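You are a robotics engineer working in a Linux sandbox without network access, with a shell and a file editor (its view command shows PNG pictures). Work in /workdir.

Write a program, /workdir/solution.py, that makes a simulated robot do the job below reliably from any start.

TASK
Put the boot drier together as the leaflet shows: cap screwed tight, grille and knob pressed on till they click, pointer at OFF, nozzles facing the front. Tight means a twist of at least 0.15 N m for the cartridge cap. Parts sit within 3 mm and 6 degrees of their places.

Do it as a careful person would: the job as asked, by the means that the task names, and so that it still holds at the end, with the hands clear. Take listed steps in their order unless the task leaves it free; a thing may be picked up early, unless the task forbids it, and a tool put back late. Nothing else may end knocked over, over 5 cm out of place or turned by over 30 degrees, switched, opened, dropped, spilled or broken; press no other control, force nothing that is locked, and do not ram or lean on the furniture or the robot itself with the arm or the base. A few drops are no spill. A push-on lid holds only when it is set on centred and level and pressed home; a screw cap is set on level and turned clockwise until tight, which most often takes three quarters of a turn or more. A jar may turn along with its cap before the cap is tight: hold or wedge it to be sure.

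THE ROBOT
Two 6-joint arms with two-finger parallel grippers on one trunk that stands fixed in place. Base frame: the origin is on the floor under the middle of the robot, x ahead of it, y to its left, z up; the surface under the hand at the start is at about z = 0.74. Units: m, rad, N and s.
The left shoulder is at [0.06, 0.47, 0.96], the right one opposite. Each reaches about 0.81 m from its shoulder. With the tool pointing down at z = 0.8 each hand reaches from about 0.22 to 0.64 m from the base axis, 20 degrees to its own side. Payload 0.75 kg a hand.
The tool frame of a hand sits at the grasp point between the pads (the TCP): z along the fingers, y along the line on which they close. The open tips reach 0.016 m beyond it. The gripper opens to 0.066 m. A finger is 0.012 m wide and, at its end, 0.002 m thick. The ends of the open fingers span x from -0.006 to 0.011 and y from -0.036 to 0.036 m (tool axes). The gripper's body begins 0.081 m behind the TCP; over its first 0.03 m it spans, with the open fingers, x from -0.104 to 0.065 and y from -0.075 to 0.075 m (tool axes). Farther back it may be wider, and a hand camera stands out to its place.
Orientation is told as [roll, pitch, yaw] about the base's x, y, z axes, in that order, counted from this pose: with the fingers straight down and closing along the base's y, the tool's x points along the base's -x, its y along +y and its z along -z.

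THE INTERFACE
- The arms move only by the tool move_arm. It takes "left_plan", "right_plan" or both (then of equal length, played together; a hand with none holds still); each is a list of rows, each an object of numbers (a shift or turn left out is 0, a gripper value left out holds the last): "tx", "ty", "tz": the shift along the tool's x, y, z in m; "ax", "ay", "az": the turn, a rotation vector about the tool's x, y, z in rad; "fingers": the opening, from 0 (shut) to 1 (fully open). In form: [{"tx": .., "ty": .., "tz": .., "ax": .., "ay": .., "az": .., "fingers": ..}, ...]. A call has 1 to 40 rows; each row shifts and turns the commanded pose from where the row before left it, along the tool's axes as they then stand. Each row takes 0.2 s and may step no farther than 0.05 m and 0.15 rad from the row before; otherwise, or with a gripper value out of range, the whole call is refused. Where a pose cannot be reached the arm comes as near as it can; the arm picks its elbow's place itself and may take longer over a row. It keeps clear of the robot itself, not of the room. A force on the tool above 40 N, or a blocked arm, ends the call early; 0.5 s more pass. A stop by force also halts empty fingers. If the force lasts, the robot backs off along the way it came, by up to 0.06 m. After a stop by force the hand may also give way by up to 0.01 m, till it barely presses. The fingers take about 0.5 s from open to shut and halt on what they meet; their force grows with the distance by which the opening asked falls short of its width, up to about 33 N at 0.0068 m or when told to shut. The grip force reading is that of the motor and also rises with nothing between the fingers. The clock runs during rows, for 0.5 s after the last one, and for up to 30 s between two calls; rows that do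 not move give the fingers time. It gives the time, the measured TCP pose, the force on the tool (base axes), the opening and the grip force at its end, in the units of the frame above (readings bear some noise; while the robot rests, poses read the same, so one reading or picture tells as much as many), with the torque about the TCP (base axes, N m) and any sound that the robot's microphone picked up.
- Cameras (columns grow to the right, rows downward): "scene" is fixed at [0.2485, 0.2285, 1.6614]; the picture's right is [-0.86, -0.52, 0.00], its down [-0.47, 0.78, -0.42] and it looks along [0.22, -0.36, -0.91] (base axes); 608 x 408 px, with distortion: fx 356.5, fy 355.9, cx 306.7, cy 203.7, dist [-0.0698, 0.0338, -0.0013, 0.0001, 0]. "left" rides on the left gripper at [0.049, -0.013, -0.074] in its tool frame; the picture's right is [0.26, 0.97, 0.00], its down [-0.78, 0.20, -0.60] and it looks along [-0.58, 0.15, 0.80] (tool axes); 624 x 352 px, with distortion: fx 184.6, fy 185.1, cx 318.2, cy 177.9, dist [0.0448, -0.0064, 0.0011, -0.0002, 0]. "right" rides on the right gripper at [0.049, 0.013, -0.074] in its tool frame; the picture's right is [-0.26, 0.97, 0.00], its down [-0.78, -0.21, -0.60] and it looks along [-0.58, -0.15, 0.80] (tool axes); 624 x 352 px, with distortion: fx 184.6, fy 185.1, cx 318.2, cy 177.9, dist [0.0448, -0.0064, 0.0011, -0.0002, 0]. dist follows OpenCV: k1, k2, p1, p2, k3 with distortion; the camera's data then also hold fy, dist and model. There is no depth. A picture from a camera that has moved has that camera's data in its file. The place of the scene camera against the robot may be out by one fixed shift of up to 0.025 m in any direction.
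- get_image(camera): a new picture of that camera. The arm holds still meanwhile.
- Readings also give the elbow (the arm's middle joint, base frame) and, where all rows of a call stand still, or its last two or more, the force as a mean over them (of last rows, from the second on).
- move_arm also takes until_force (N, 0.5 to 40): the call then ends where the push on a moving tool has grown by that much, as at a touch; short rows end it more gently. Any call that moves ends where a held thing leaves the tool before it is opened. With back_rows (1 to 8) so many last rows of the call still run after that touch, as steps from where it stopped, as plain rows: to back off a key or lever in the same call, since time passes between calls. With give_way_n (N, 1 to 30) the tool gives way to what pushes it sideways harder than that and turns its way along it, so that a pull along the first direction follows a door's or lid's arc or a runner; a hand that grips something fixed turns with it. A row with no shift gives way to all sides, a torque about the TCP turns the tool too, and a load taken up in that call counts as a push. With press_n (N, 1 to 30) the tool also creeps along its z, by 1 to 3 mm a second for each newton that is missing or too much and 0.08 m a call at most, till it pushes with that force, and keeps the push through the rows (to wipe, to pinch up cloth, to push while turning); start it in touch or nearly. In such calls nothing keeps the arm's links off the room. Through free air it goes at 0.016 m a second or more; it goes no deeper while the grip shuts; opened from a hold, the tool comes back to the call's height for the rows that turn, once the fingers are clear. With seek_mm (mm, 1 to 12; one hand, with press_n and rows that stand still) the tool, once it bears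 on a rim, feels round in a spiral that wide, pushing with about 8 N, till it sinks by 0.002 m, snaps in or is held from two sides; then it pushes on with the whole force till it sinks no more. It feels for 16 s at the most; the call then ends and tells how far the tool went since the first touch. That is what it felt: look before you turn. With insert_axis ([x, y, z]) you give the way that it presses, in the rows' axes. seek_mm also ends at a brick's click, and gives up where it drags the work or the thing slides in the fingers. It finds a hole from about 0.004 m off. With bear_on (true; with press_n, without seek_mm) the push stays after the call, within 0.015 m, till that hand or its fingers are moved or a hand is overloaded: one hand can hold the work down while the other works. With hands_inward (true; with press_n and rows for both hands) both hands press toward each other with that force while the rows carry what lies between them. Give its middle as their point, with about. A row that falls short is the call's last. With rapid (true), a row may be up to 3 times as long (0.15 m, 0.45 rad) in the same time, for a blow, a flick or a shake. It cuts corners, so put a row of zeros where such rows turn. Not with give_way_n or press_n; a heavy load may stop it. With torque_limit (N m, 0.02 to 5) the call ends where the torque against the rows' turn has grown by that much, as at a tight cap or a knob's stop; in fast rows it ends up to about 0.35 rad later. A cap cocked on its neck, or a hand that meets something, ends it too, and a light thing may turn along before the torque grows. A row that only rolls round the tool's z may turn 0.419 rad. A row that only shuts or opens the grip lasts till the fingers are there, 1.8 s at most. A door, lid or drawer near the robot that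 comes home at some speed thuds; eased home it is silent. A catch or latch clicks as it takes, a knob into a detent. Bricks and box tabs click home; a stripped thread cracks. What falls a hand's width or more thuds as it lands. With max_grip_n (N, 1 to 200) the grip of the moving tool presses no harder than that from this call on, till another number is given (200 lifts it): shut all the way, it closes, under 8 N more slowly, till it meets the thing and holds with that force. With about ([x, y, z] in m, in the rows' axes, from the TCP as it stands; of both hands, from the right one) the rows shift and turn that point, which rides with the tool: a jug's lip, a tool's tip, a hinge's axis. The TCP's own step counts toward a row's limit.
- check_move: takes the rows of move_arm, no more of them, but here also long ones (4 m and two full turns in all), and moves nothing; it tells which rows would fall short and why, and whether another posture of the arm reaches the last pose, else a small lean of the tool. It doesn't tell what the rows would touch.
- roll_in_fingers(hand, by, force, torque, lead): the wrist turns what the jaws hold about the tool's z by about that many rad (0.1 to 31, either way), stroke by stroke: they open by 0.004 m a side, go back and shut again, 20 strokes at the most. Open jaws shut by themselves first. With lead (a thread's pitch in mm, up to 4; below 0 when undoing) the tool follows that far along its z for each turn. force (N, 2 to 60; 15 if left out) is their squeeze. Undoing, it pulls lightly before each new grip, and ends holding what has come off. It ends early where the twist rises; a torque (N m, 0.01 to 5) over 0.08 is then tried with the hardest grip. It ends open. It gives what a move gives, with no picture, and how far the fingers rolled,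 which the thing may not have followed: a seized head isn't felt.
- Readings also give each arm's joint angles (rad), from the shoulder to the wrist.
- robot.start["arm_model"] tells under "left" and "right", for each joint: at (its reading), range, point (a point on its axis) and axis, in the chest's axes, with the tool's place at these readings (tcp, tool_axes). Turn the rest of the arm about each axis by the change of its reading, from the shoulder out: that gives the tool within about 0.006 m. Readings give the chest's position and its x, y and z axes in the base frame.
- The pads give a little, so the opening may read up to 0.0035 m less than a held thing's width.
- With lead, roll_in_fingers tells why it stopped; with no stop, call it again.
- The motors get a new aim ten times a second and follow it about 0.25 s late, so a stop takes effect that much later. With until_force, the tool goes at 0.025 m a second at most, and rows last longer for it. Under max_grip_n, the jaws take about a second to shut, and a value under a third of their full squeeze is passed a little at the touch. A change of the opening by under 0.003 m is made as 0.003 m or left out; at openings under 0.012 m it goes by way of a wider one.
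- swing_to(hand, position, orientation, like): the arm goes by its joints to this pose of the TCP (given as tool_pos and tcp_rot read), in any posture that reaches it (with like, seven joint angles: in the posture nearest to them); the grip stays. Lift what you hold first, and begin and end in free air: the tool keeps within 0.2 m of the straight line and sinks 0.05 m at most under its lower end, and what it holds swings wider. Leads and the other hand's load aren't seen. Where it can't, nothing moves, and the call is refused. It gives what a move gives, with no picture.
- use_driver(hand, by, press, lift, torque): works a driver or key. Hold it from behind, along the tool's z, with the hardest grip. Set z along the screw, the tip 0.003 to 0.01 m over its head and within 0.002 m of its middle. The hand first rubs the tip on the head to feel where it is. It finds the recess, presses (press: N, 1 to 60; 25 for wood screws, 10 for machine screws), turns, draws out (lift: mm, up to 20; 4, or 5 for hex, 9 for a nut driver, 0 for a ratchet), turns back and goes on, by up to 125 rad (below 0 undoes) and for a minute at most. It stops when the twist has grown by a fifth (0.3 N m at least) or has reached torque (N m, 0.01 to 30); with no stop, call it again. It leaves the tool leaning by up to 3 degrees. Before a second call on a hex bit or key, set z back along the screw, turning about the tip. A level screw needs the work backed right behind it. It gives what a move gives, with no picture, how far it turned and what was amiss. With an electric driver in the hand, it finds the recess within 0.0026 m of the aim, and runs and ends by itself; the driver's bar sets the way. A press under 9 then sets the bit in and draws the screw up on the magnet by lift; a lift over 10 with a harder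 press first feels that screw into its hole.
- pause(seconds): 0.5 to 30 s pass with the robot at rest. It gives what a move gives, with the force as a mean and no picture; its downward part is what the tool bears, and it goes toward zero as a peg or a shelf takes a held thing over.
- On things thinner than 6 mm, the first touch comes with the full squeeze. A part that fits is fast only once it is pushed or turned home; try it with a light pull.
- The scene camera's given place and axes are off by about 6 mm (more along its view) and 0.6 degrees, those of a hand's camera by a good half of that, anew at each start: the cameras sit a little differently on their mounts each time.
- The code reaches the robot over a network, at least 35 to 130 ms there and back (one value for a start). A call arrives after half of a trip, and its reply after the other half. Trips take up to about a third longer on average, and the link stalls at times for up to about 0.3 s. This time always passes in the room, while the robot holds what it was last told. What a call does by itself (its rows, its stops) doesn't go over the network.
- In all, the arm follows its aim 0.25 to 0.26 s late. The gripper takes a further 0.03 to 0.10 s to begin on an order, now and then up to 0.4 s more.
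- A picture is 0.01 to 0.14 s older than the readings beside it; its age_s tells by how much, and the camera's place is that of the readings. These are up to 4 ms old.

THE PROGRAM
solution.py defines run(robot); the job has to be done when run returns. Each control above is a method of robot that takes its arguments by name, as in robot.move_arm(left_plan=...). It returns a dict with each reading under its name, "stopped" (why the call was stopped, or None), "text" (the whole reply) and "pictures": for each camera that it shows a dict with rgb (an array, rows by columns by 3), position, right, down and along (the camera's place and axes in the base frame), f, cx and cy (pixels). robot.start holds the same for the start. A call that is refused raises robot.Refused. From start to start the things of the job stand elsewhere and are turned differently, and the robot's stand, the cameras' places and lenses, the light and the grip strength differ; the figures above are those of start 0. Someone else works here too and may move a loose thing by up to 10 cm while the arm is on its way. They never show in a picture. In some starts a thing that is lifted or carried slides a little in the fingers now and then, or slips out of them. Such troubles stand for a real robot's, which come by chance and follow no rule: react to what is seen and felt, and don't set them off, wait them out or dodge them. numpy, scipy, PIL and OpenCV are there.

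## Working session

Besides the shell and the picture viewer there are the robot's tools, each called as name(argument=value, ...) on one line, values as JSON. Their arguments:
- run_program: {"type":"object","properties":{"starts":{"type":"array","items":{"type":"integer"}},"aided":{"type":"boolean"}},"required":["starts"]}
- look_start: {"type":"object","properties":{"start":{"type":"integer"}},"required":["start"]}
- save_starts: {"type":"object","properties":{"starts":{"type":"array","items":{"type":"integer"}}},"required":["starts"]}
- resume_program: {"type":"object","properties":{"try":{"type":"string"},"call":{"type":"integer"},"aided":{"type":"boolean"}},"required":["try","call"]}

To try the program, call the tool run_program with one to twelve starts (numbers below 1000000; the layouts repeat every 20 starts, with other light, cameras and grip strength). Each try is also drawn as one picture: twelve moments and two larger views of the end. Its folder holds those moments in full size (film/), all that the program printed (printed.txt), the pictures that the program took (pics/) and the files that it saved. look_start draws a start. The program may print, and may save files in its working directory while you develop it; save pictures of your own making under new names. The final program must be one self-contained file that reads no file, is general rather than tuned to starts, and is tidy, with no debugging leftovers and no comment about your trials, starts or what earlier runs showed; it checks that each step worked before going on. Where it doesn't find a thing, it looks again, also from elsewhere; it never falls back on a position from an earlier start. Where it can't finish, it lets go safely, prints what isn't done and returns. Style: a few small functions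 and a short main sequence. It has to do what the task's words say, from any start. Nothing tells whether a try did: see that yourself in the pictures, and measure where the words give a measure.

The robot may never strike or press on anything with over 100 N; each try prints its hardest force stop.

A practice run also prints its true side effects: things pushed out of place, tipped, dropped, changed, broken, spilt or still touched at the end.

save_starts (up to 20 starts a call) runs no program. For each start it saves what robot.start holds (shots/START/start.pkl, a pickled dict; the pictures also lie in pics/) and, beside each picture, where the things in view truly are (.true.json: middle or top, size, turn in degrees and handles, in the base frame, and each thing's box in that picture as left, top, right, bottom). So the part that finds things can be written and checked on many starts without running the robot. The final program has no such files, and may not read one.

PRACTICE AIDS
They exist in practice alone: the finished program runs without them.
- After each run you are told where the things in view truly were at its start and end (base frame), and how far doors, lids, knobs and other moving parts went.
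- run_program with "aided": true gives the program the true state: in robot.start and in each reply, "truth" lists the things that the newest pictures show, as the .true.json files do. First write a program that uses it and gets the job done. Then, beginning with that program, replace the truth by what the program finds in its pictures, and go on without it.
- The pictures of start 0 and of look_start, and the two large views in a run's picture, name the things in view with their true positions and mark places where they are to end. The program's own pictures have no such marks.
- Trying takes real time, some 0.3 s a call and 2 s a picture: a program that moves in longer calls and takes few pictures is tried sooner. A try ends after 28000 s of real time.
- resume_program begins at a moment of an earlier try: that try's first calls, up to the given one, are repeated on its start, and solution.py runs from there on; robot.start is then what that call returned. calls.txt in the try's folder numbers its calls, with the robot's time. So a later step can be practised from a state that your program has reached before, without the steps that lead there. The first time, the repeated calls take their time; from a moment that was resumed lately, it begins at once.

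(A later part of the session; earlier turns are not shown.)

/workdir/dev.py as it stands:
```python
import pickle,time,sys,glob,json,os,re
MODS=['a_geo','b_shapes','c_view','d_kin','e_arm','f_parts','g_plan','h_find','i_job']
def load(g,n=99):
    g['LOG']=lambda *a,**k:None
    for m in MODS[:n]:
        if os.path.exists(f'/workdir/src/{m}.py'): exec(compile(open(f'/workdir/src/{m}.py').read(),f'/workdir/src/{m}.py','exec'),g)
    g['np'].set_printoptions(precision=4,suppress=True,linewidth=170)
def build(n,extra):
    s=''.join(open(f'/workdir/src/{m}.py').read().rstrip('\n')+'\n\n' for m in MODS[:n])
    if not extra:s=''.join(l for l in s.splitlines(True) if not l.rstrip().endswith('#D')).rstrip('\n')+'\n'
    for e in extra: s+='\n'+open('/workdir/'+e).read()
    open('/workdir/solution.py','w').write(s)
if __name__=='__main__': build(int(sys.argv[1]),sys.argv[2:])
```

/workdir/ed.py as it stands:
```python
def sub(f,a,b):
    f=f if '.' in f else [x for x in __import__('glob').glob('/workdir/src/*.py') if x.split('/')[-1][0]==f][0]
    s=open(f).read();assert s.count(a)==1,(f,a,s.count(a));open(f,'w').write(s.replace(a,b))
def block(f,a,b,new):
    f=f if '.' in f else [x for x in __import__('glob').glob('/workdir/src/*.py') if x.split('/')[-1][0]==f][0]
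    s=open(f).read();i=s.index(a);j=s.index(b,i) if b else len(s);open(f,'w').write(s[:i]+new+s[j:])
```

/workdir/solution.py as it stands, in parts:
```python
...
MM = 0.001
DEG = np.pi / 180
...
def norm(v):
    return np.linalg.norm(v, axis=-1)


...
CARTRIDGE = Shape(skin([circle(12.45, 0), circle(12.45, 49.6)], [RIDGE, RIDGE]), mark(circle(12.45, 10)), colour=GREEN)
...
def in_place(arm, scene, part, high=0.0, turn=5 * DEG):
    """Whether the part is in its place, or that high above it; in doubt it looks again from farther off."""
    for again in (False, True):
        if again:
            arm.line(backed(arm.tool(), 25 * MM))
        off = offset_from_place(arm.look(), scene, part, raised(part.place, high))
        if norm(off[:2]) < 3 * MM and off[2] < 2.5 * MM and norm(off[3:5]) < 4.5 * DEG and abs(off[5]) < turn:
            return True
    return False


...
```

```bash
cd /workdir && cat > e39.py <<'EOF'
from ed import *
sub('i', '''    """Whether the part is in its place, or that high above it; in doubt it looks again from farther off."""
''', '''    """Whether the part is in its place, or that high above it; in doubt it looks again from farther off."""
    proud = (7 if part.shape is CARTRIDGE else 2.5) * MM  # only the cartridge's end shows, a poor gauge of height
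''')
sub('i', "off[2] < 2.5 * MM and norm(off[3:5]) < 4.5 * DEG", "off[2] < proud and norm(off[3:5]) < 4.5 * DEG")
EOF
python3 e39.py && python3 dev.py 9 && python3 t65.py; awk 'length>120' solution.py; wc solution.py; sed -n 1,520p solution.py
```

```text
unused run
route 31 lines
tour 27 lines
coloured_like unused {'layer'}
undefined set()
 1761 11617 86629 solution.py
"""Puts the boot drier together as its leaflet shows.

All places are in the drier's own frame as it stands at the start: x to its right, y to its
back, z up from the bench. Each arm is calibrated against the drier with its hand camera, and
every part is located by fitting a shape to the edges in that camera's pictures.
"""
import contextlib
import itertools

import cv2
import numpy as np
from scipy.optimize import least_squares
from scipy.spatial.transform import Rotation

MM = 0.001
DEG = np.pi / 180
UP = np.array([0.0, 0.0, 1.0])


class Trouble(Exception):
    """A step did not work out."""


# ---------------------------------------------------------------- poses

def rot(axis, angle):
    """Rotation matrix about axis 0, 1 or 2."""
    i, j = (axis + 1) % 3, (axis + 2) % 3
    R = np.eye(3)
    R[i, i] = R[j, j] = np.cos(angle)
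    R[j, i] = np.sin(angle)
    R[i, j] = -R[j, i]
    return R


def pose(p=(0, 0, 0), R=np.eye(3)):
    T = np.eye(4)
    T[:3, :3], T[:3, 3] = R, p
    return T


def flat(x, y, yaw=0.0, z=0.0):
    return pose((x, y, z), rot(2, yaw))


def inv(T):
    return pose(-T[:3, :3].T @ T[:3, 3], T[:3, :3].T)


def apply(T, points):
    return np.asarray(points) @ T[:3, :3].T + T[:3, 3]


def twist(x):
    """Pose from a shift and a rotation vector."""
    return pose(x[:3], Rotation.from_rotvec(x[3:]).as_matrix())


def untwist(T):
    return np.r_[T[:3, 3], Rotation.from_matrix(T[:3, :3]).as_rotvec()]


def raised(T, height):
    return pose(UP * height) @ T


def yaw_of(T):
    return np.arctan2(T[1, 0], T[0, 0])


def lattice(*axes):
    return np.stack(np.meshgrid(*axes, indexing="ij"), -1).reshape(-1, len(axes))


def span(reach, step):
    n = int(round(reach / step))
    return np.arange(-n, n + 1) * step


def norm(v):
    return np.linalg.norm(v, axis=-1)


# ---------------------------------------------------------------- shapes (drawn in mm)

NEVER, OUTLINE, RIDGE, VALLEY = range(4)  # when an edge shows in a picture
GREY, GREEN, ORANGE = range(3)
TOP = 60 * MM  # height of the drier's deck


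def oblong(w, d, z, r=0, at=(0, 0)):
    """Ring of points round a rectangle with corners of radius r."""
    points = []
    for k, (sx, sy) in enumerate([(1, 1), (-1, 1), (-1, -1), (1, -1)]):
        for a in (k + np.linspace(0, 1, 4 if r else 1)) * np.pi / 2:
            points.append((at[0] + sx * (w / 2 - r) + r * np.cos(a),
                           at[1] + sy * (d / 2 - r) + r * np.sin(a), z))
    return np.array(points)


def circle(r, z, at=(0, 0), n=24):
    a = np.arange(n) * 2 * np.pi / n
    return np.c_[at[0] + r * np.cos(a), at[1] + r * np.sin(a), np.full(n, z)]


def slanted(w, r, back, front):
    """Oblong ring whose back and front sides lie at the given (y, z)."""
    along = np.subtract(back, front)
    ring = oblong(w, norm(along), 0, r)
    return np.c_[ring[:, 0], np.add(back, front) / 2 + ring[:, 1:2] * along / norm(along)]


def skin(rings, kinds, closed=True):
    """Edges and triangles of the surface through the rings; kinds tells how each ring shows."""
    here = np.array(rings, float) * MM
    nxt = np.roll(here, -1, 1)
    face = np.cross(nxt[1:] - here[:-1], here[1:] - nxt[:-1])
    face /= norm(face)[..., None] + 1e-15
    m, n = here.shape[:2]
    edges, triangles = [], []
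    for i, j in itertools.product(range(m), range(n)):
        edges.append((here[i, j], nxt[i, j], face[max(i - 1, 0), j], face[min(i, m - 2), j], kinds[i]))
        if i < m - 1:
            a, b = face[i, j - 1], face[i, j]
            kind = OUTLINE if a @ b > 0.6 else VALLEY if a @ (nxt[i, j] - here[i, j]) > 0 else RIDGE
            edges.append((here[i, j], here[i + 1, j], a, b, kind))
            triangles += [(here[i, j], nxt[i, j], nxt[i + 1, j]), (here[i, j], nxt[i + 1, j], here[i + 1, j])]
    if closed:
        triangles += [(r[0], r[j], r[j + 1]) for r in (here[0], here[-1]) for j in range(1, n - 1)]
    return edges, triangles


def mark(points, closed=True):
    """A line that shows on a surface."""
    p = np.array(points, float) * MM
    return [(p[j], p[(j + 1) % len(p)], UP, UP, RIDGE) for j in range(len(p) - (not closed))], []


class Shape:
    def __init__(self, *pieces, colour=GREY):
        self.colour = colour
        edges = [e for piece in pieces for e in piece[0] if e[4] != NEVER]
        self.a, self.b, self.face_a, self.face_b, self.kind = map(np.array, zip(*edges))
        self.triangles = np.array([t for piece in pieces for t in piece[1]]).reshape(-1, 3, 3)

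    def piece(self, T):
        """The shape at T, as a piece of a larger one."""
        turn = T[:3, :3].T
        edges = zip(apply(T, self.a), apply(T, self.b), self.face_a @ turn, self.face_b @ turn, self.kind)
        return list(edges), list(apply(T, self.triangles))

    def samples(self, count):
        """Points spread evenly over the surface."""
        a, b, c = self.triangles.transpose(1, 0, 2)
        area, steps = np.cumsum(norm(np.cross(b - a, c - a))), np.arange(count)
        k = np.searchsorted(area, (steps + 0.5) / count * area[-1])
        u, v = np.sqrt((steps * 0.618 + 0.3) % 1)[:, None], ((steps * 0.414 + 0.2) % 1)[:, None]
        return (1 - u) * a[k] + u * (v * b[k] + (1 - v) * c[k])


def pit(w, d, depth, at, floor=VALLEY):
    return skin([oblong(w, d, 60, at=at), oblong(w, d, 60 - depth, at=at)], [RIDGE, floor], False)


def brace_ring(x):
    inner, outer = (44, 29.9), (53.7, 39.6)
    return skin([oblong(*outer, 0, 4, (x, 0)), oblong(*outer, 13.5, 4, (x, 0)),
                 oblong(*inner, 13.5, 0.1, (x, 0)), oblong(*inner, 0, 0.1, (x, 0))], [RIDGE] * 4, False)


def finger_marks(opening):
    """The fingers' sharp edges, in the tool frame."""
    def on(side, x, z, thick=0.0):
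        return x, side * (opening / MM / 2 + 0.24 + 0.0963 * (16 - z) + thick), z
    lines = [[(-26.05, -50), (-2.5, 16.65), (7.01, 16.65)], [(-17.85, -55), (1.23, -1.29), (9.0, -40)],
             [(7.01, 16.65, 3.08), (16.83, -30, 17.33)]]
    return Shape(*[mark([on(s, *p) for p in line], False) for s in (1, -1) for line in lines])


def finger_hulls(opening):
    """Triangles round both fingers with a little margin, in the tool frame."""
    cuts = [(18, -3.7, 8, -0.8, 4), (-30, -20, 18, 3.7, 23), (-42, -24, 29, 4.8, 33), (-68, -29, 35, 7, 40)]
    half = opening / MM / 2
    return Shape(*[skin([oblong(x1 - x0, y1 - y0, z, at=((x0 + x1) / 2, s * (half + (y0 + y1) / 2)))
                         for z, x0, x1, y0, y1 in cuts], [RIDGE] * 4) for s in (1, -1)]).triangles


NECK, SHAFT = (-97, -40), (97.2, -44)
BASE = Shape(
    skin([oblong(270, 160, 5, 12), oblong(270, 160, 60, 12)], [NEVER, RIDGE], False),
    pit(51.3, 37.2, 26, (80, 40.1), NEVER), pit(51.3, 37.2, 26, (-80, 40.1), NEVER),
    pit(57.2, 43.2, 9.5, (0, 40.1)), pit(101.8, 51.8, 6.2, (0, -40)),
    skin([circle(16, 60, NECK), circle(16, 69.8, NECK), circle(13, 69.8, NECK)], [NEVER, RIDGE, RIDGE], False),
    skin([circle(2.9, 60, SHAFT, 12), circle(2.9, 70, SHAFT, 12)], [NEVER, RIDGE]))
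FILTER = Shape(skin([oblong(55.8, 42, 0), oblong(55.8, 42, 16.3)], [RIDGE, RIDGE]),
               skin([oblong(50.6, 35.8, 16.3), oblong(50.6, 35.8, 19.9)], [NEVER, RIDGE]))
GRILLE = Shape(skin([oblong(57.5, 43.5, 12.5, 0.1), oblong(57.5, 43.5, 0, 0.1), oblong(65.2, 51.1, 0, 3.2),
                     oblong(65.2, 51.1, 15, 3.2)], [NEVER, RIDGE, RIDGE, RIDGE]),
               *[mark(oblong(3.3, 33.9, z, at=(7.02 * k, 0))) for k in range(-3, 4) for z in (12.5, 15)])
CARTRIDGE = Shape(skin([circle(12.45, 0), circle(12.45, 49.6)], [RIDGE, RIDGE]), mark(circle(12.45, 10)), colour=GREEN)
CAP = Shape(skin([circle(20.9, 0), circle(20.9, 26.9)], [RIDGE, RIDGE]), mark(circle(17, 0)), colour=GREEN)
CATCHER = Shape(skin([oblong(100, 49.8, 0, 3.4), oblong(100, 49.8, 17.3, 3.4), oblong(94.9, 44.7, 17.3, 2),
                      oblong(94.9, 44.7, 3, 2)], [RIDGE, RIDGE, RIDGE, VALLEY]))
KNOB = Shape(skin([circle(r, z, n=36) for r, z in ((16.85, 0), (16.85, 3.3), (14.7, 3.8), (15, 19.2))],
                  [RIDGE, OUTLINE, NEVER, RIDGE]), mark([(3.9, -0.3, 21), (0, 14.8, 21), (-3.9, -0.3, 21)]),
             skin([oblong(2.2, 1.6, z, at=(0, 15.5)) for z in (3.5, 19.6)], [NEVER, RIDGE]),
             mark(circle(3.1, 0, n=12)), colour=ORANGE)
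DUCT = Shape(skin([oblong(49.9, 35.8, 0, 3.2), oblong(49.9, 35.8, 125.2, 3.2)], [RIDGE, RIDGE]),
             skin([oblong(41.6, 27.5, 125.2), oblong(41.6, 27.5, 159.2), oblong(36.6, 22.7, 159.2)],
                  [VALLEY, RIDGE, RIDGE]), mark(oblong(36.6, 22.7, 0)))
BRACE = Shape(brace_ring(80), brace_ring(-80), skin([oblong(110, 21.5, 0), oblong(110, 21.5, 13.5)], [RIDGE, RIDGE]))
NOZZLE = Shape(skin([oblong(49.5, 34.8, 0, 2.3), oblong(49.5, 34.8, 22.5, 2.3)], [RIDGE, NEVER]),
               skin([slanted(49.5, 8, (17.4, 22), (-16.8, 22)), slanted(47.1, 7, (16.2, 35.5), (-17.3, 28)),
                     slanted(45.3, 7, (10.5, 50), (-17.6, 34.7)), slanted(43.8, 7, (1, 61.2), (-18.1, 40.6)),
                     slanted(42.1, 7, (-15.2, 69.3), (-22.6, 47.1))], [NEVER] + [OUTLINE] * 3 + [RIDGE]),
               mark(slanted(37.7, 5.5, (-15.6, 67.2), (-22.1, 49.7))), colour=ORANGE)
SLOPE = np.array([[1, 0, 0], [0, np.sin(20 * DEG), np.cos(20 * DEG)]])  # the leaflet leans back
LEAFLET = Shape(mark([(-211, 0), (211, 0), (211, 304), (-211, 304)] @ SLOPE),
                *[mark([(x, 8), (x, 276)] @ SLOPE, False) for x in (-100.5, 0, 100.5)],
                *[mark([(-201, s), (201, s)] @ SLOPE, False) for s in (101, 190, 276)])


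# ---------------------------------------------------------------- seeing

NO_TRIANGLES = np.zeros((0, 3, 3))


def in_batches(function, rows, size):
    """The function of the rows, worked out a few rows at a time."""
    return np.concatenate([function(batch) for batch in np.array_split(rows, len(rows) // size + 1)])


def hidden(eye, points, triangles):
    """Which points lie behind any of the triangles, seen from the eye."""
    a, b, c = (triangles[:, k] - eye for k in range(3))
    volume = np.einsum("ij,ij->i", a, np.cross(b, c))
    sides = [(np.cross(p, q) * np.sign(volume)[:, None]).T for p, q in ((a, b), (b, c), (c, a))]

    def blocked(rays):
        u, v, w = (rays @ side for side in sides)
        total = u + v + w
        within = np.minimum(np.minimum(u, v), w) > 1e-5 * total
        return (within & (np.abs(volume) < total * (1 - 1.2 * MM / norm(rays))[:, None])).any(1)
    return in_batches(blocked, points - eye, 50000 // (len(triangles) + 1) + 1)


def trust(contrast):
    return np.clip((contrast - 0.04) / 0.2, 0, 1)


class View:
    """A hand camera's picture, with the camera's pose and what the fingers hide."""

    def __init__(self, picture, camera, fingers=NO_TRIANGLES, wood=(0, 0)):
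        self.picture, self.camera, self.fingers, self.wood = picture, camera, fingers, wood
        self.image = cv2.GaussianBlur(np.sqrt(np.asarray(picture["rgb"], np.float32) + 8), (0, 0), 0.6)
        self.size = np.array(self.image.shape[1::-1])
        self.focal = np.array([picture["f"], picture.get("fy", picture["f"])])
        self.centre = np.array([picture["cx"], picture["cy"]])
        self.distortion = np.array(picture.get("dist", np.zeros(5)), float)
        self.maps = {}

    def pixels(self, points):
        p = apply(inv(self.camera), points)
        xy = p[..., :2] / np.maximum(p[..., 2:], 1e-4)
        x, y = xy[..., 0], xy[..., 1]
        k1, k2, p1, p2, k3 = self.distortion
        r2 = np.minimum(x * x + y * y, 4.5)
        gain = 1 + r2 * (k1 + r2 * (k2 + r2 * k3))
        return np.stack([x * gain + 2 * p1 * x * y + p2 * (r2 + 2 * x * x),
                         y * gain + 2 * p2 * x * y + p1 * (r2 + 2 * y * y)], -1) * self.focal + self.centre

    def sees(self, points, screens=NO_TRIANGLES):
        """Which points are in the picture and behind neither a finger nor a screen."""
        uv = self.pixels(points)
        seen = (uv > 3).all(-1) & (uv < self.size - 4).all(-1)
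        screens = np.concatenate([screens, apply(self.camera, self.fingers)])
        seen[seen] = ~hidden(self.camera[:3, 3], points[seen], screens)
        return seen

    def lookup(self, image, points, layer=None):
        """The image's values where the points fall; its border stands for all outside."""
        uv = np.clip(np.rint(self.pixels(points)), 0, self.size - 1).astype(int)
        return image[uv[..., 1], uv[..., 0]] if layer is None else image[layer, uv[..., 1], uv[..., 0]]

    def shows(self, triangles):
        """Map that is 1 where the picture shows any of the triangles (given in the camera's frame)."""
        w, h = self.size // 4
        uv = (lattice(np.arange(h), np.arange(w))[:, None, ::-1] + 0.5) * 4
        lens = np.array([[self.focal[0], 0, self.centre[0]], [0, self.focal[1], self.centre[1]], [0, 0, 1]])
        rays = np.c_[cv2.undistortPoints(uv, lens, self.distortion)[:, 0], np.ones(w * h)]
        covered = hidden(np.zeros(3), rays, triangles).reshape(h, w).astype(np.float32)
        return cv2.resize(covered, tuple(map(int, self.size)), interpolation=cv2.INTER_NEAREST)

    def clear(self):
        """Map that is 1 where the picture shows the room, and 0 on the fingers and its border."""
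        if "clear" not in self.maps:
            self.maps["clear"] = np.pad(1 - self.shows(self.fingers)[1:-1, 1:-1], 1)
        return self.maps["clear"]

    def hue(self):
        """Maps of red against green and of green against blue, counted from the bench's wood."""
        return -np.diff(np.log(self.image), axis=2) * 2 - self.wood

    def likeness(self):
        """How much each pixel looks grey, green and orange, from -1 to 1."""
        a, b = self.hue().transpose(2, 0, 1)
        scores = [np.minimum(-b - 0.11, 0.1 - a) / 0.06, np.minimum(-a - 0.3, b + 0.05) / 0.1, (a - 0.22) / 0.08]
        return np.clip(scores, -1, 1).astype(np.float32)

    def colour_maps(self):
        """The colours of the room alone, without the fingers."""
        if "colours" not in self.maps:
            self.maps["colours"] = (self.likeness() * self.clear()).transpose(1, 2, 0)
        return self.maps["colours"]

    def bordering(self, colour):
        """Map that is 1 where the edge of a thing of that colour may lie."""
        if ("border", colour) not in self.maps:
            coloured = (self.likeness()[colour] > -0.5) | (colour == GREY)
            self.maps["border", colour] = cv2.dilate(coloured.astype(np.uint8), np.ones((5, 5), np.uint8))
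        return self.maps["border", colour]

    def edge_maps(self, blur):
        """For eight directions, how much each pixel looks like an edge that runs that way."""
        if blur not in self.maps:
            gx, gy = (cv2.Sobel(self.image, cv2.CV_32F, k, 1 - k) / 8 for k in (1, 0))
            xx, xy, yy = (gx * gx).mean(2), (gx * gy).mean(2), (gy * gy).mean(2)
            strength, angle = trust(np.sqrt(xx + yy)) * self.clear(), np.arctan2(2 * xy, xx - yy) / 2
            layers = [(strength * np.cos(angle - k * np.pi / 8) ** 8).astype(np.float32) for k in range(8)]
            layers = [cv2.GaussianBlur(m, (0, 0), blur) - cv2.GaussianBlur(m, (0, 0), 10) for m in layers]
            self.maps[blur] = (layers * self.clear()).astype(np.float16)
        return self.maps[blur]

    def edge_points(self, shape, T, screens=NO_TRIANGLES, step=2.5, cull=True):
        """Points on the shape's edges that show, in its own frame, and their normals in the picture."""
        to_eye = apply(inv(T), self.camera[:3, 3]) - (shape.a + shape.b) / 2
        one, other = ((face * to_eye).sum(1) > 0 for face in (shape.face_a, shape.face_b))
        shows = np.where(shape.kind == VALLEY, one & other, (shape.kind == RIDGE) | (one != other))
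        a, along = shape.a[shows], (shape.b - shape.a)[shows]
        count = np.minimum(norm(self.pixels(apply(T, a + along)) - self.pixels(apply(T, a))), 400) / step
        ends = np.r_[0, np.cumsum(count)]
        marks = np.arange(0.5, ends[-1])
        k = np.searchsorted(ends, marks) - 1
        points, along = a[k] + along[k] * ((marks - ends[k]) / count[k])[:, None], along[k]
        placed, own = apply(T, points), apply(T, shape.triangles)
        keep = (self.sees(placed, np.concatenate([screens, own])) if cull
                else ~hidden(self.camera[:3, 3], placed, own))
        points, along = points[keep], along[keep]
        tangent = self.pixels(apply(T, points + 1e-3 * along)) - self.pixels(apply(T, points))
        return points, tangent[:, ::-1] * [-1, 1] / (norm(tangent)[:, None] + 1e-12)

    def edges_near(self, uv, normal, reach, colour):
        """Distance along each normal to the likeliest edge of that colour within reach, and that edge's weight."""
        def along(image, aside=0.0):
            at = uv[:, None] + normal[:, None] * s[:, None] + aside * (normal[:, None, ::-1] * [1, -1])
            return cv2.remap(image, at.astype(np.float32), None, cv2.INTER_CUBIC, borderMode=cv2.BORDER_REPLICATE)

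        s = np.arange(-reach - 1, reach + 1.01, 0.5)
        profile = sum(along(self.image, aside) for aside in (-1.2, 0, 1.2)) / 3
        possible = along(self.bordering(colour))[:, 2:-2] > 0
        slope = np.sqrt(((profile[:, 2:] - profile[:, :-2]) ** 2).mean(2))
        left, mid, right, s = slope[:, :-2], slope[:, 1:-1], slope[:, 2:], s[2:-2]
        merit = (possible & (mid >= left) & (mid > right)) * np.sqrt(mid) * np.exp(-0.5 * (s / (0.7 * reach)) ** 2)
        best, found = (np.arange(len(uv)), merit.argmax(1)), merit.max(1) > 0
        nudge = 0.25 * (left - right)[best] / np.minimum((left - 2 * mid + right)[best], -1e-9)
        return (s[best[1]] + nudge) * found, trust(mid[best]) * found


class Fit:
    """A shape's pose fitted to a view, from a first guess.

    slack is how far the pose may plausibly lie from the expected one: three shifts and three
    turns along the axes of the frame pivot (given in the shape's frame).
    """

    def __init__(self, view, shape, guess, slack, screens=NO_TRIANGLES, reaches=(4, 3, 2, 2),
                 pivot=np.eye(4), expected=None):
        home = (guess if expected is None else expected) @ pivot
        frame, prior = guess @ pivot, 1 / np.square(slack)
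        self.pose, self.score, self.count, self.weight = guess, 0.0, 0, np.zeros((6, 6))
        for reach in reaches:
            points, normal = view.edge_points(shape, frame @ inv(pivot), screens)
            if len(points) < 12:
                return
            points = apply(inv(pivot), points)
            uv = view.pixels(apply(frame, points))
            distance, weight = view.edges_near(uv, normal, reach, shape.colour)
            moved = [view.pixels(apply(frame @ twist(x), points)) for x in np.eye(6) * 1e-5]
            slopes = ((moved - uv) * normal).sum(2).T / 1e-5
            off, step = untwist(inv(home) @ frame), np.zeros(6)
            for _ in range(5):
                w = weight / (1 + ((distance - slopes @ step) / (0.3 * reach)) ** 2) ** 2
                information = slopes.T @ (w[:, None] * slopes)
                step = np.linalg.solve(information + np.diag(prior), slopes.T @ (w * distance) - prior * off)
            frame = frame @ twist(step)
        self.pose, self.count, self.weight = frame @ inv(pivot), len(points), information
        self.score = float((weight * np.exp(-0.5 * ((distance - slopes @ step) / 0.6) ** 2)).mean())


def likely_poses(views, shape, guesses, shifts, screens=NO_TRIANGLES, keep=4, blur=1.5, cull=True):
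    """The guesses, each shifted in every given way, that best match the pictures' edges."""
    ranked = []
    for T in guesses:
        merit = np.zeros(len(shifts))
        for view in views:
            points, normal = view.edge_points(shape, T, screens, 4, cull)
            way = np.rint(np.arctan2(normal[:, 1], normal[:, 0]) * 8 / np.pi).astype(int) % 8
            maps, placed = view.edge_maps(blur), apply(T, points)
            merit += in_batches(lambda some: view.lookup(maps, placed + some[:, None], way).sum(1, float), shifts, 100)
        for _ in range(max(2, keep // len(guesses))):
            shift = shifts[merit.argmax()]
            ranked.append((merit.max(), pose(shift) @ T))
            merit[norm(shifts - shift) < 3.5 * MM] = -np.inf
    return [T for _, T in sorted(ranked, key=lambda r: -r[0])[:keep]]


def best_fit(view, shape, guesses, slack, screens=NO_TRIANGLES, **options):
    fits = [Fit(view, shape, T, slack, screens, **options) for T in guesses]
    return max(fits, key=lambda fit: fit.score * fit.count ** 0.5)


# ---------------------------------------------------------------- an arm's joints

LIMITS = np.array([[-3.05, -1.81, 0.04, -3.05, 0.0, -3.05], [3.05, 1.22, 3.1, 3.05, 2.19, 3.05]])
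UPPER, CRANK, FORE, HAND = 0.30584, 0.1958, 0.3, 0.1998  # link lengths; the upper arm is cranked
FLANGE = rot(1, np.pi / 2)


def forward(q):
    """Pose of the tool in the shoulder's frame."""
    fore = rot(2, q[0]) @ rot(1, q[1] + q[2] - np.pi / 2)
    R = fore @ rot(0, q[3]) @ rot(1, q[4]) @ rot(0, q[5]) @ FLANGE
    return pose(elbow_at(q) + FORE * fore[:, 0] + HAND * R[:, 2], R)


def elbow_at(q):
    return UPPER * (rot(2, q[0]) @ rot(1, q[1] + CRANK))[:, 2]


def inverse(T):
    """Joint angles for a tool pose in the shoulder's frame; the arm is straight if it is too far."""
    wrist = T[:3, 3] - HAND * T[:3, 2]
    bend = np.arccos(np.clip((wrist @ wrist - UPPER ** 2 - FORE ** 2) / (2 * UPPER * FORE), -1, 1))
    waist = np.arctan2(wrist[1], wrist[0])
    upper = np.arctan2(norm(wrist[:2]), wrist[2]) - np.arctan2(FORE * np.sin(bend), UPPER + FORE * np.cos(bend))
    R = (rot(2, waist) @ rot(1, upper + bend - np.pi / 2)).T @ T[:3, :3] @ FLANGE.T
    return np.array([waist, upper - CRANK, bend + CRANK, np.arctan2(R[1, 0], -R[2, 0]),
                     np.arccos(np.clip(R[0, 0], -1, 1)), np.arctan2(R[0, 1], R[0, 2])])


def rows_through(poses):
    """Rows for move_arm that lead from the first of the poses through the others."""
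    return [dict(zip(("tx", "ty", "tz", "ax", "ay", "az"), untwist(inv(a) @ b).tolist()))
            for a, b in zip(poses, poses[1:])]


def between(qa, qb, step, turn):
    """Joint angles on the way from qa to qb, the tool moving about step and turn at most each time."""
    poses = [forward(q) for q in np.linspace(qa, qb, 5)]
    moves = np.array([untwist(inv(a) @ b) for a, b in zip(poses, poses[1:])])
    count = 4 * max(norm(moves[:, :3]).max() / step, norm(moves[:, 3:]).max() / turn)
    return list(np.linspace(qa, qb, int(count) + 2)[1:])


# ---------------------------------------------------------------- an arm

BENCH = 0.74
WIDE = 66 * MM  # the jaws' full opening
DOWN = np.diag([-1.0, 1.0, -1.0])
PLAY = np.array([5, 31, 13, 5, 6.5, 6]) * 1e-3  # how far each joint's aim can move before friction yields


def upheld(q):
    """The aim that holds the arm at q against its own weight."""
    return q - [0, 0.024 * np.sin(q[1] + CRANK) + 0.008, 0.005, 0, 0, 0]


def camera_pose(picture):
    axes = np.array([picture["right"], picture["down"], picture["along"]]).T
    return pose(picture["position"], Rotation.from_matrix(axes).as_matrix())


class Arm:
    """One arm: its calibration, its hand camera, and moves that make up for the joints' friction."""

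    def __init__(self, robot, hand):
        start = robot.start
        self.robot, self.hand, self.side = robot, hand, 1 if hand == "left" else -1
        self.shoulder = pose(np.add(start["arm_model"][hand]["point"][1], start["chest position"]))
        self.part, self.grip, self.held, self.wood = None, None, None, np.zeros(2)
        self.clicked, self.thud = False, False
        self.note(start)
        self.aim, self.way = self.q, np.zeros(6)
        self.mount, self.offsets, self.tweak = raised(self.shoulder, -BENCH), np.zeros(6), np.eye(4)
        self.eye = inv(self.shoulder @ forward(self.q)) @ camera_pose(start["pictures"][hand])
        self.locate_eye(start["pictures"][hand])

    def note(self, reply):
        R = Rotation.from_euler("xyz", reply[self.hand + "_tcp_rot"]).as_matrix() @ DOWN
        self.q = inverse(inv(self.shoulder) @ pose(reply[self.hand + "_tool_pos"], R))
        self.opening, self.reply = reply[self.hand + "_opening"], reply
        self.clicked |= any(sound in str(reply.get("heard")) for sound in ("snap", "click"))
        self.thud |= "thud" in str(reply.get("heard"))

    def tool(self, q=None):
        return self.mount @ forward((self.q if q is None else q) + self.offsets) @ self.tweak

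    def joints(self, T):
        return inverse(inv(self.mount) @ T @ inv(self.tweak)) - self.offsets

    def picture(self):
        return self.robot.get_image(camera=self.hand)["pictures"][self.hand]

    def view(self, picture, q=None):
        return View(picture, self.tool(q) @ self.eye, apply(inv(self.eye), finger_hulls(self.opening)), self.wood)

    def look(self):
        return self.view(self.picture())
```

```bash
cd /workdir && sed -n 520,705p solution.py; grep -n "^# -----" solution.py
```

```text
    def locate_eye(self, picture):
        """Finds where the camera really sits on the hand, from the fingers in its picture."""
        view, marks, told = View(picture, np.eye(4)), finger_marks(self.opening), inv(self.eye)
        shifts = lattice(span(12 * MM, MM), span(12 * MM, MM), span(27 * MM, 1.5 * MM))
        fit = best_fit(view, marks, likely_poses([view], marks, [told], shifts, blur=1.0),
                       [4 * MM, 4 * MM, 8 * MM] + [0.3 * DEG] * 3, expected=told, pivot=self.eye)
        if fit.score > 0.6:
            self.eye = inv(fit.pose)

    def calibrate(self, sightings):
        """Fits the arm's errors to sightings of the drier: (joint angles, camera pose, weight)."""
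        spread = np.array([0.04] * 6 + [1, 1, 0.006, 0.008, 0.008, 1] + [0.0015] * 3 + [0.004] * 3)
        level = flat(*self.mount[:2, 3], yaw_of(self.mount), self.shoulder[2, 3] - BENCH)
        noise = np.diag([0.4 * MM] * 3 + [0.0015] * 3) ** 2
        roots = [np.linalg.cholesky(np.linalg.inv(np.linalg.inv(w + np.eye(6)) + noise)).T for _, _, w in sightings]

        def misfit(x):
            self.offsets, self.mount, self.tweak = x[:6], level @ twist(x[6:12]), twist(x[12:])
            return np.concatenate([x / spread] + [root @ untwist(self.tool(q) @ self.eye @ inv(camera))
                                                  for (q, camera, _), root in zip(sightings, roots)])
        misfit(least_squares(misfit, np.zeros(18), loss="soft_l1", f_scale=2, x_scale=spread.clip(0, 0.05)).x)

    def send(self, rows, **options):
        """Plays the rows; tells why they were stopped, if they were."""
        for k in range(0, len(rows), 40):
            try:
                self.note(self.robot.move_arm(**{self.hand + "_plan": rows[k:k + 40]}, **options))
            except self.robot.Refused as refusal:
                raise Trouble("a move was refused: " + str(refusal))
            if self.reply["stopped"] or "out of reach" in self.reply["text"]:
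                return self.reply["stopped"] or "out of reach"

    def follow(self, path, step=35 * MM, touching=False, **options):
        """Goes through the joint angles of the path, each joint's aim leading by its play.

        Unless it may be touching something, it reckons the aims anew from where the joints come to rest.
        """
        aims, q, lead = [self.aim], self.q, self.aim - upheld(self.q)
        for goal in path:
            moves = np.abs(goal - q) > 0.8e-3
            self.way = np.where(moves, np.sign(goal - q), self.way)
            lead = np.where(moves, self.way * PLAY / 2, lead)
            if np.abs(upheld(q) + lead - aims[-1]).max() > 3e-3:
                aims += between(aims[-1], upheld(q) + lead, 35 * MM, 0.12)
            before, q = q, np.where(moves, goal, q)
            aims += between(aims[-1], upheld(q) + lead, step, min(0.12, 6 * step))
        stopped = self.send(rows_through([forward(aim) for aim in aims + aims[-1:]]), **options)
        if stopped or np.abs(q - self.q).max() > 0.08:
            self.lost_aim()
            return stopped
        share = np.where(np.abs(self.q - before) < 0.8e-3, 0.35, 0.5)  # less for a joint that stuck
        self.aim = np.where(moves & (not touching), upheld(self.q) + self.way * PLAY * share, aims[-1])

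    def lost_aim(self):
        """Reckons the aim anew after the robot has changed it by itself."""
        self.aim = self.q if "now the measured one" in self.reply["text"] else upheld(self.q) + self.way * PLAY / 2

    def line(self, T, step=8 * MM, **options):
        """Moves the tool straight to T."""
        here = self.tool()
        x = untwist(inv(here) @ T)
        parts = int(norm(x[:3]) / max(step, 8 * MM)) + 1
        return self.follow([self.joints(here @ twist(x * (k + 1) / parts)) for k in range(parts)], step, **options)

    def nudge(self, T):
        """A small move to T, with the joints' aims leading as they did before."""
        path = between(self.q, self.joints(T), 8 * MM, 0.05)
        path, self.aim = [self.q] + path + path[-1:], self.aim + path[-1] - self.q
        self.send(rows_through([forward(q) for q in path]))

    def miss(self, T, point=np.zeros(3)):
        """How far a point that rides with the tool is from where it would be with the tool at T."""
        return apply(self.tool(), point) - apply(T, point)

    def settle(self, T, back, within, point=np.zeros(3)):
        """Comes to T; while it misses by more than within (sideways, up), it comes again from back."""
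        stopped = self.line(T, 5 * MM)
        for _ in range(4):
            miss = self.miss(T, point)
            if stopped or norm(miss[:2]) < within[0] and abs(miss[2]) < within[1]:
                break
            stopped = self.follow([self.joints(back), self.joints(T)], 6 * MM)
        return stopped

    def push(self, force, rows=3, **options):
        """Lets the robot press straight down with that force."""
        self.send([{"tz": 0.0}] * rows, press_n=force, insert_axis=(-self.tool()[2, :3]).tolist(), **options)
        self.lost_aim()

    def roll(self, angle, torque):
        """Turns the wrist till the twist grows by torque; gives how far it went, and whether the twist stopped it."""
        before, count = self.q[5], int(abs(angle) / 0.085) + 1
        stopped = self.send([{"az": angle / count}] * count + [{"tz": 0.0}], torque_limit=torque)
        self.aim, self.way[5] = self.aim + np.eye(6)[5] * angle, np.sign(angle)
        if stopped:
            self.lost_aim()
        return self.q[5] - before, "torque" in str(stopped)

    def jaws(self, opening):
        self.send([{"fingers": float(np.clip(opening / WIDE, 0, 1))}, {"tz": 0.0}])

    def holds(self, grip):
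        return -4.5 * MM < self.opening - grip.width < 3 * MM


# ---------------------------------------------------------------- the parts and their places (mm)

ROUND = 24  # turns at which a round part is tried


def lying(shape, R):
    """The pose in which a shape, turned by R, lies on the bench with its middle over the origin."""
    points = shape.triangles.reshape(-1, 3) @ R.T
    return pose(-np.r_[(points.min(0) + points.max(0))[:2] / 2, points[:, 2].min()], R)


def upright(T):
    return T[2, 2] > 0.9


class Part:
    """A part: its looks, its place on the drier, how it can be held, and where it is now.

    place is x, y and the height of its foot; it meets its neighbour depth above that. It looks
    the same at so many turns. A grip is: the direction in which the jaws close (degrees from the
    part's y), the width there, the fingertips' place (to the side, ahead, up), and its cost.
    falls are the ways it can tip over: about which axis, and by how many degrees.
    """

    def __init__(self, name, shape, size, place, depth, turns, grips, falls, fastening=None):
        self.name, self.shape, self.turns, self.grips = name, shape, turns, grips
        self.size, self.place, self.depth = np.array(size) * MM, pose(np.array(place) * MM), depth * MM
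        self.rests = [np.eye(4)] + [lying(shape, rot(axis, angle * DEG)) for axis, angle in falls]
        self.fastening, self.pose, self.lost_at = fastening, None, None
        self.fitted, self.amiss, self.failed = False, False, []  # amiss: fast on the drier, but not right
        steps = [np.linspace(-s / 2, s / 2, int(s / 0.02) + 2) for s in self.size]
        self.corners = lattice(*steps) + UP * self.size[2] / 2

    def yaws(self, rest):
        """The turns, some 6 mm apart at its ends, at which the part looks different when it rests so."""
        reach = max(np.abs(apply(rest, self.corners)[:, :2]).max(), 28 * MM)
        return np.arange(0, 2 * np.pi / (self.turns if abs(rest[2, 2]) > 0.9 else 1), 6 * MM / reach)

    def middle(self, T):
        return apply(T, UP * self.size[2] / 2)

    def lose(self):
        self.pose, self.lost_at, self.fitted = None, self.pose[:3, 3], False


def across(angle, width, height, aside=0, cost=0):
    """Grips whose fingertips are up to aside from the part's middle."""
    return [(angle, width, (x, 0, height), cost) for x in np.unique(np.linspace(-aside, aside, 5))]


def all_round(width, *place):
    return [(angle, width, place, 0) for angle in range(0, 180, 360 // ROUND)]


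def parts_in_order():
    duct_grips = across(0, 27.5, 140) + across(90, 41.6, 140)
    for height, cost in ((110, 0), (75, 2), (40, 3)):
        duct_grips += across(0, 36, height, cost=cost) + across(90, 50, height, cost=cost)
    nozzle_grips = (across(90, 49.5, 12) + across(90, 46.5, 36, cost=1.5) + across(90, 44.5, 51, cost=2.5)
                    + across(0, 35, 19, cost=3))
    flat_falls, duct_falls = [(1, 90), (0, 180)], list(itertools.product((0, 1), range(45, 136, 15)))
    return [
        Part("filter", FILTER, (56, 42, 20), (0, 40.1, 50), 10, 2,
             across(0, 42, 14, 12) + across(90, 56, 14, 10, cost=1), flat_falls),
        Part("grille", GRILLE, (65, 51, 15), (0, 40.1, 60.3), 7, 2, across(0, 51, 8, 15), flat_falls, "click"),
        Part("cartridge", CARTRIDGE, (25, 25, 50), (*NECK, 30), 40, ROUND,
             all_round(25, 0, 0, 44) + across(90, 25, 30), [(0, 90), (0, 180)]),
        Part("cap", CAP, (42, 42, 27), (*NECK, 60.5), 9.5, ROUND, all_round(42, -2, 0, 17),
             [(0, 90), (0, 180)], "screw"),
        Part("drip catcher", CATCHER, (100, 50, 18), (0, -40, 53.5), 6.5, 2, across(0, 50, 13, 25), flat_falls),
        Part("knob", KNOB, (32, 32, 20), (*SHAFT, 61), 9, 1, all_round(31.5, 0, 0, 10),
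             [(0, -97), (0, 180)], "click"),
        *[Part("air duct", DUCT, (50, 36, 159), (x, 40.1, 34), 26, 2, duct_grips, duct_falls) for x in (-80, 80)],
        Part("brace", BRACE, (214, 40, 14), (0, 40.1, 159), 34, 2,
             across(0, 21.5, 7, 30) + [(90, 5, (0, end, 7), 2) for end in (104.4, -104.4)], []),
        *[Part("shoe nozzle", NOZZLE, (50, 44, 69), (x, 40.1, 172), 21, 1, nozzle_grips,
               [(0, 84), (0, -95), (1, 95), (1, -95)]) for x in (-80, 80)]]


def block(T, size, foot=(0, 0, 0)):
24:# ---------------------------------------------------------------- poses
84:# ---------------------------------------------------------------- shapes (drawn in mm)
223:# ---------------------------------------------------------------- seeing
423:# ---------------------------------------------------------------- an arm's joints
466:# ---------------------------------------------------------------- an arm
626:# ---------------------------------------------------------------- the parts and their places (mm)
784:# ---------------------------------------------------------------- planning
1097:# ---------------------------------------------------------------- finding the drier
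1163:# ---------------------------------------------------------------- finding the parts
1318:# ---------------------------------------------------------------- getting about and looking
1463:# ---------------------------------------------------------------- handling a part
1562:# ---------------------------------------------------------------- fastening
1673:# ---------------------------------------------------------------- the job
```

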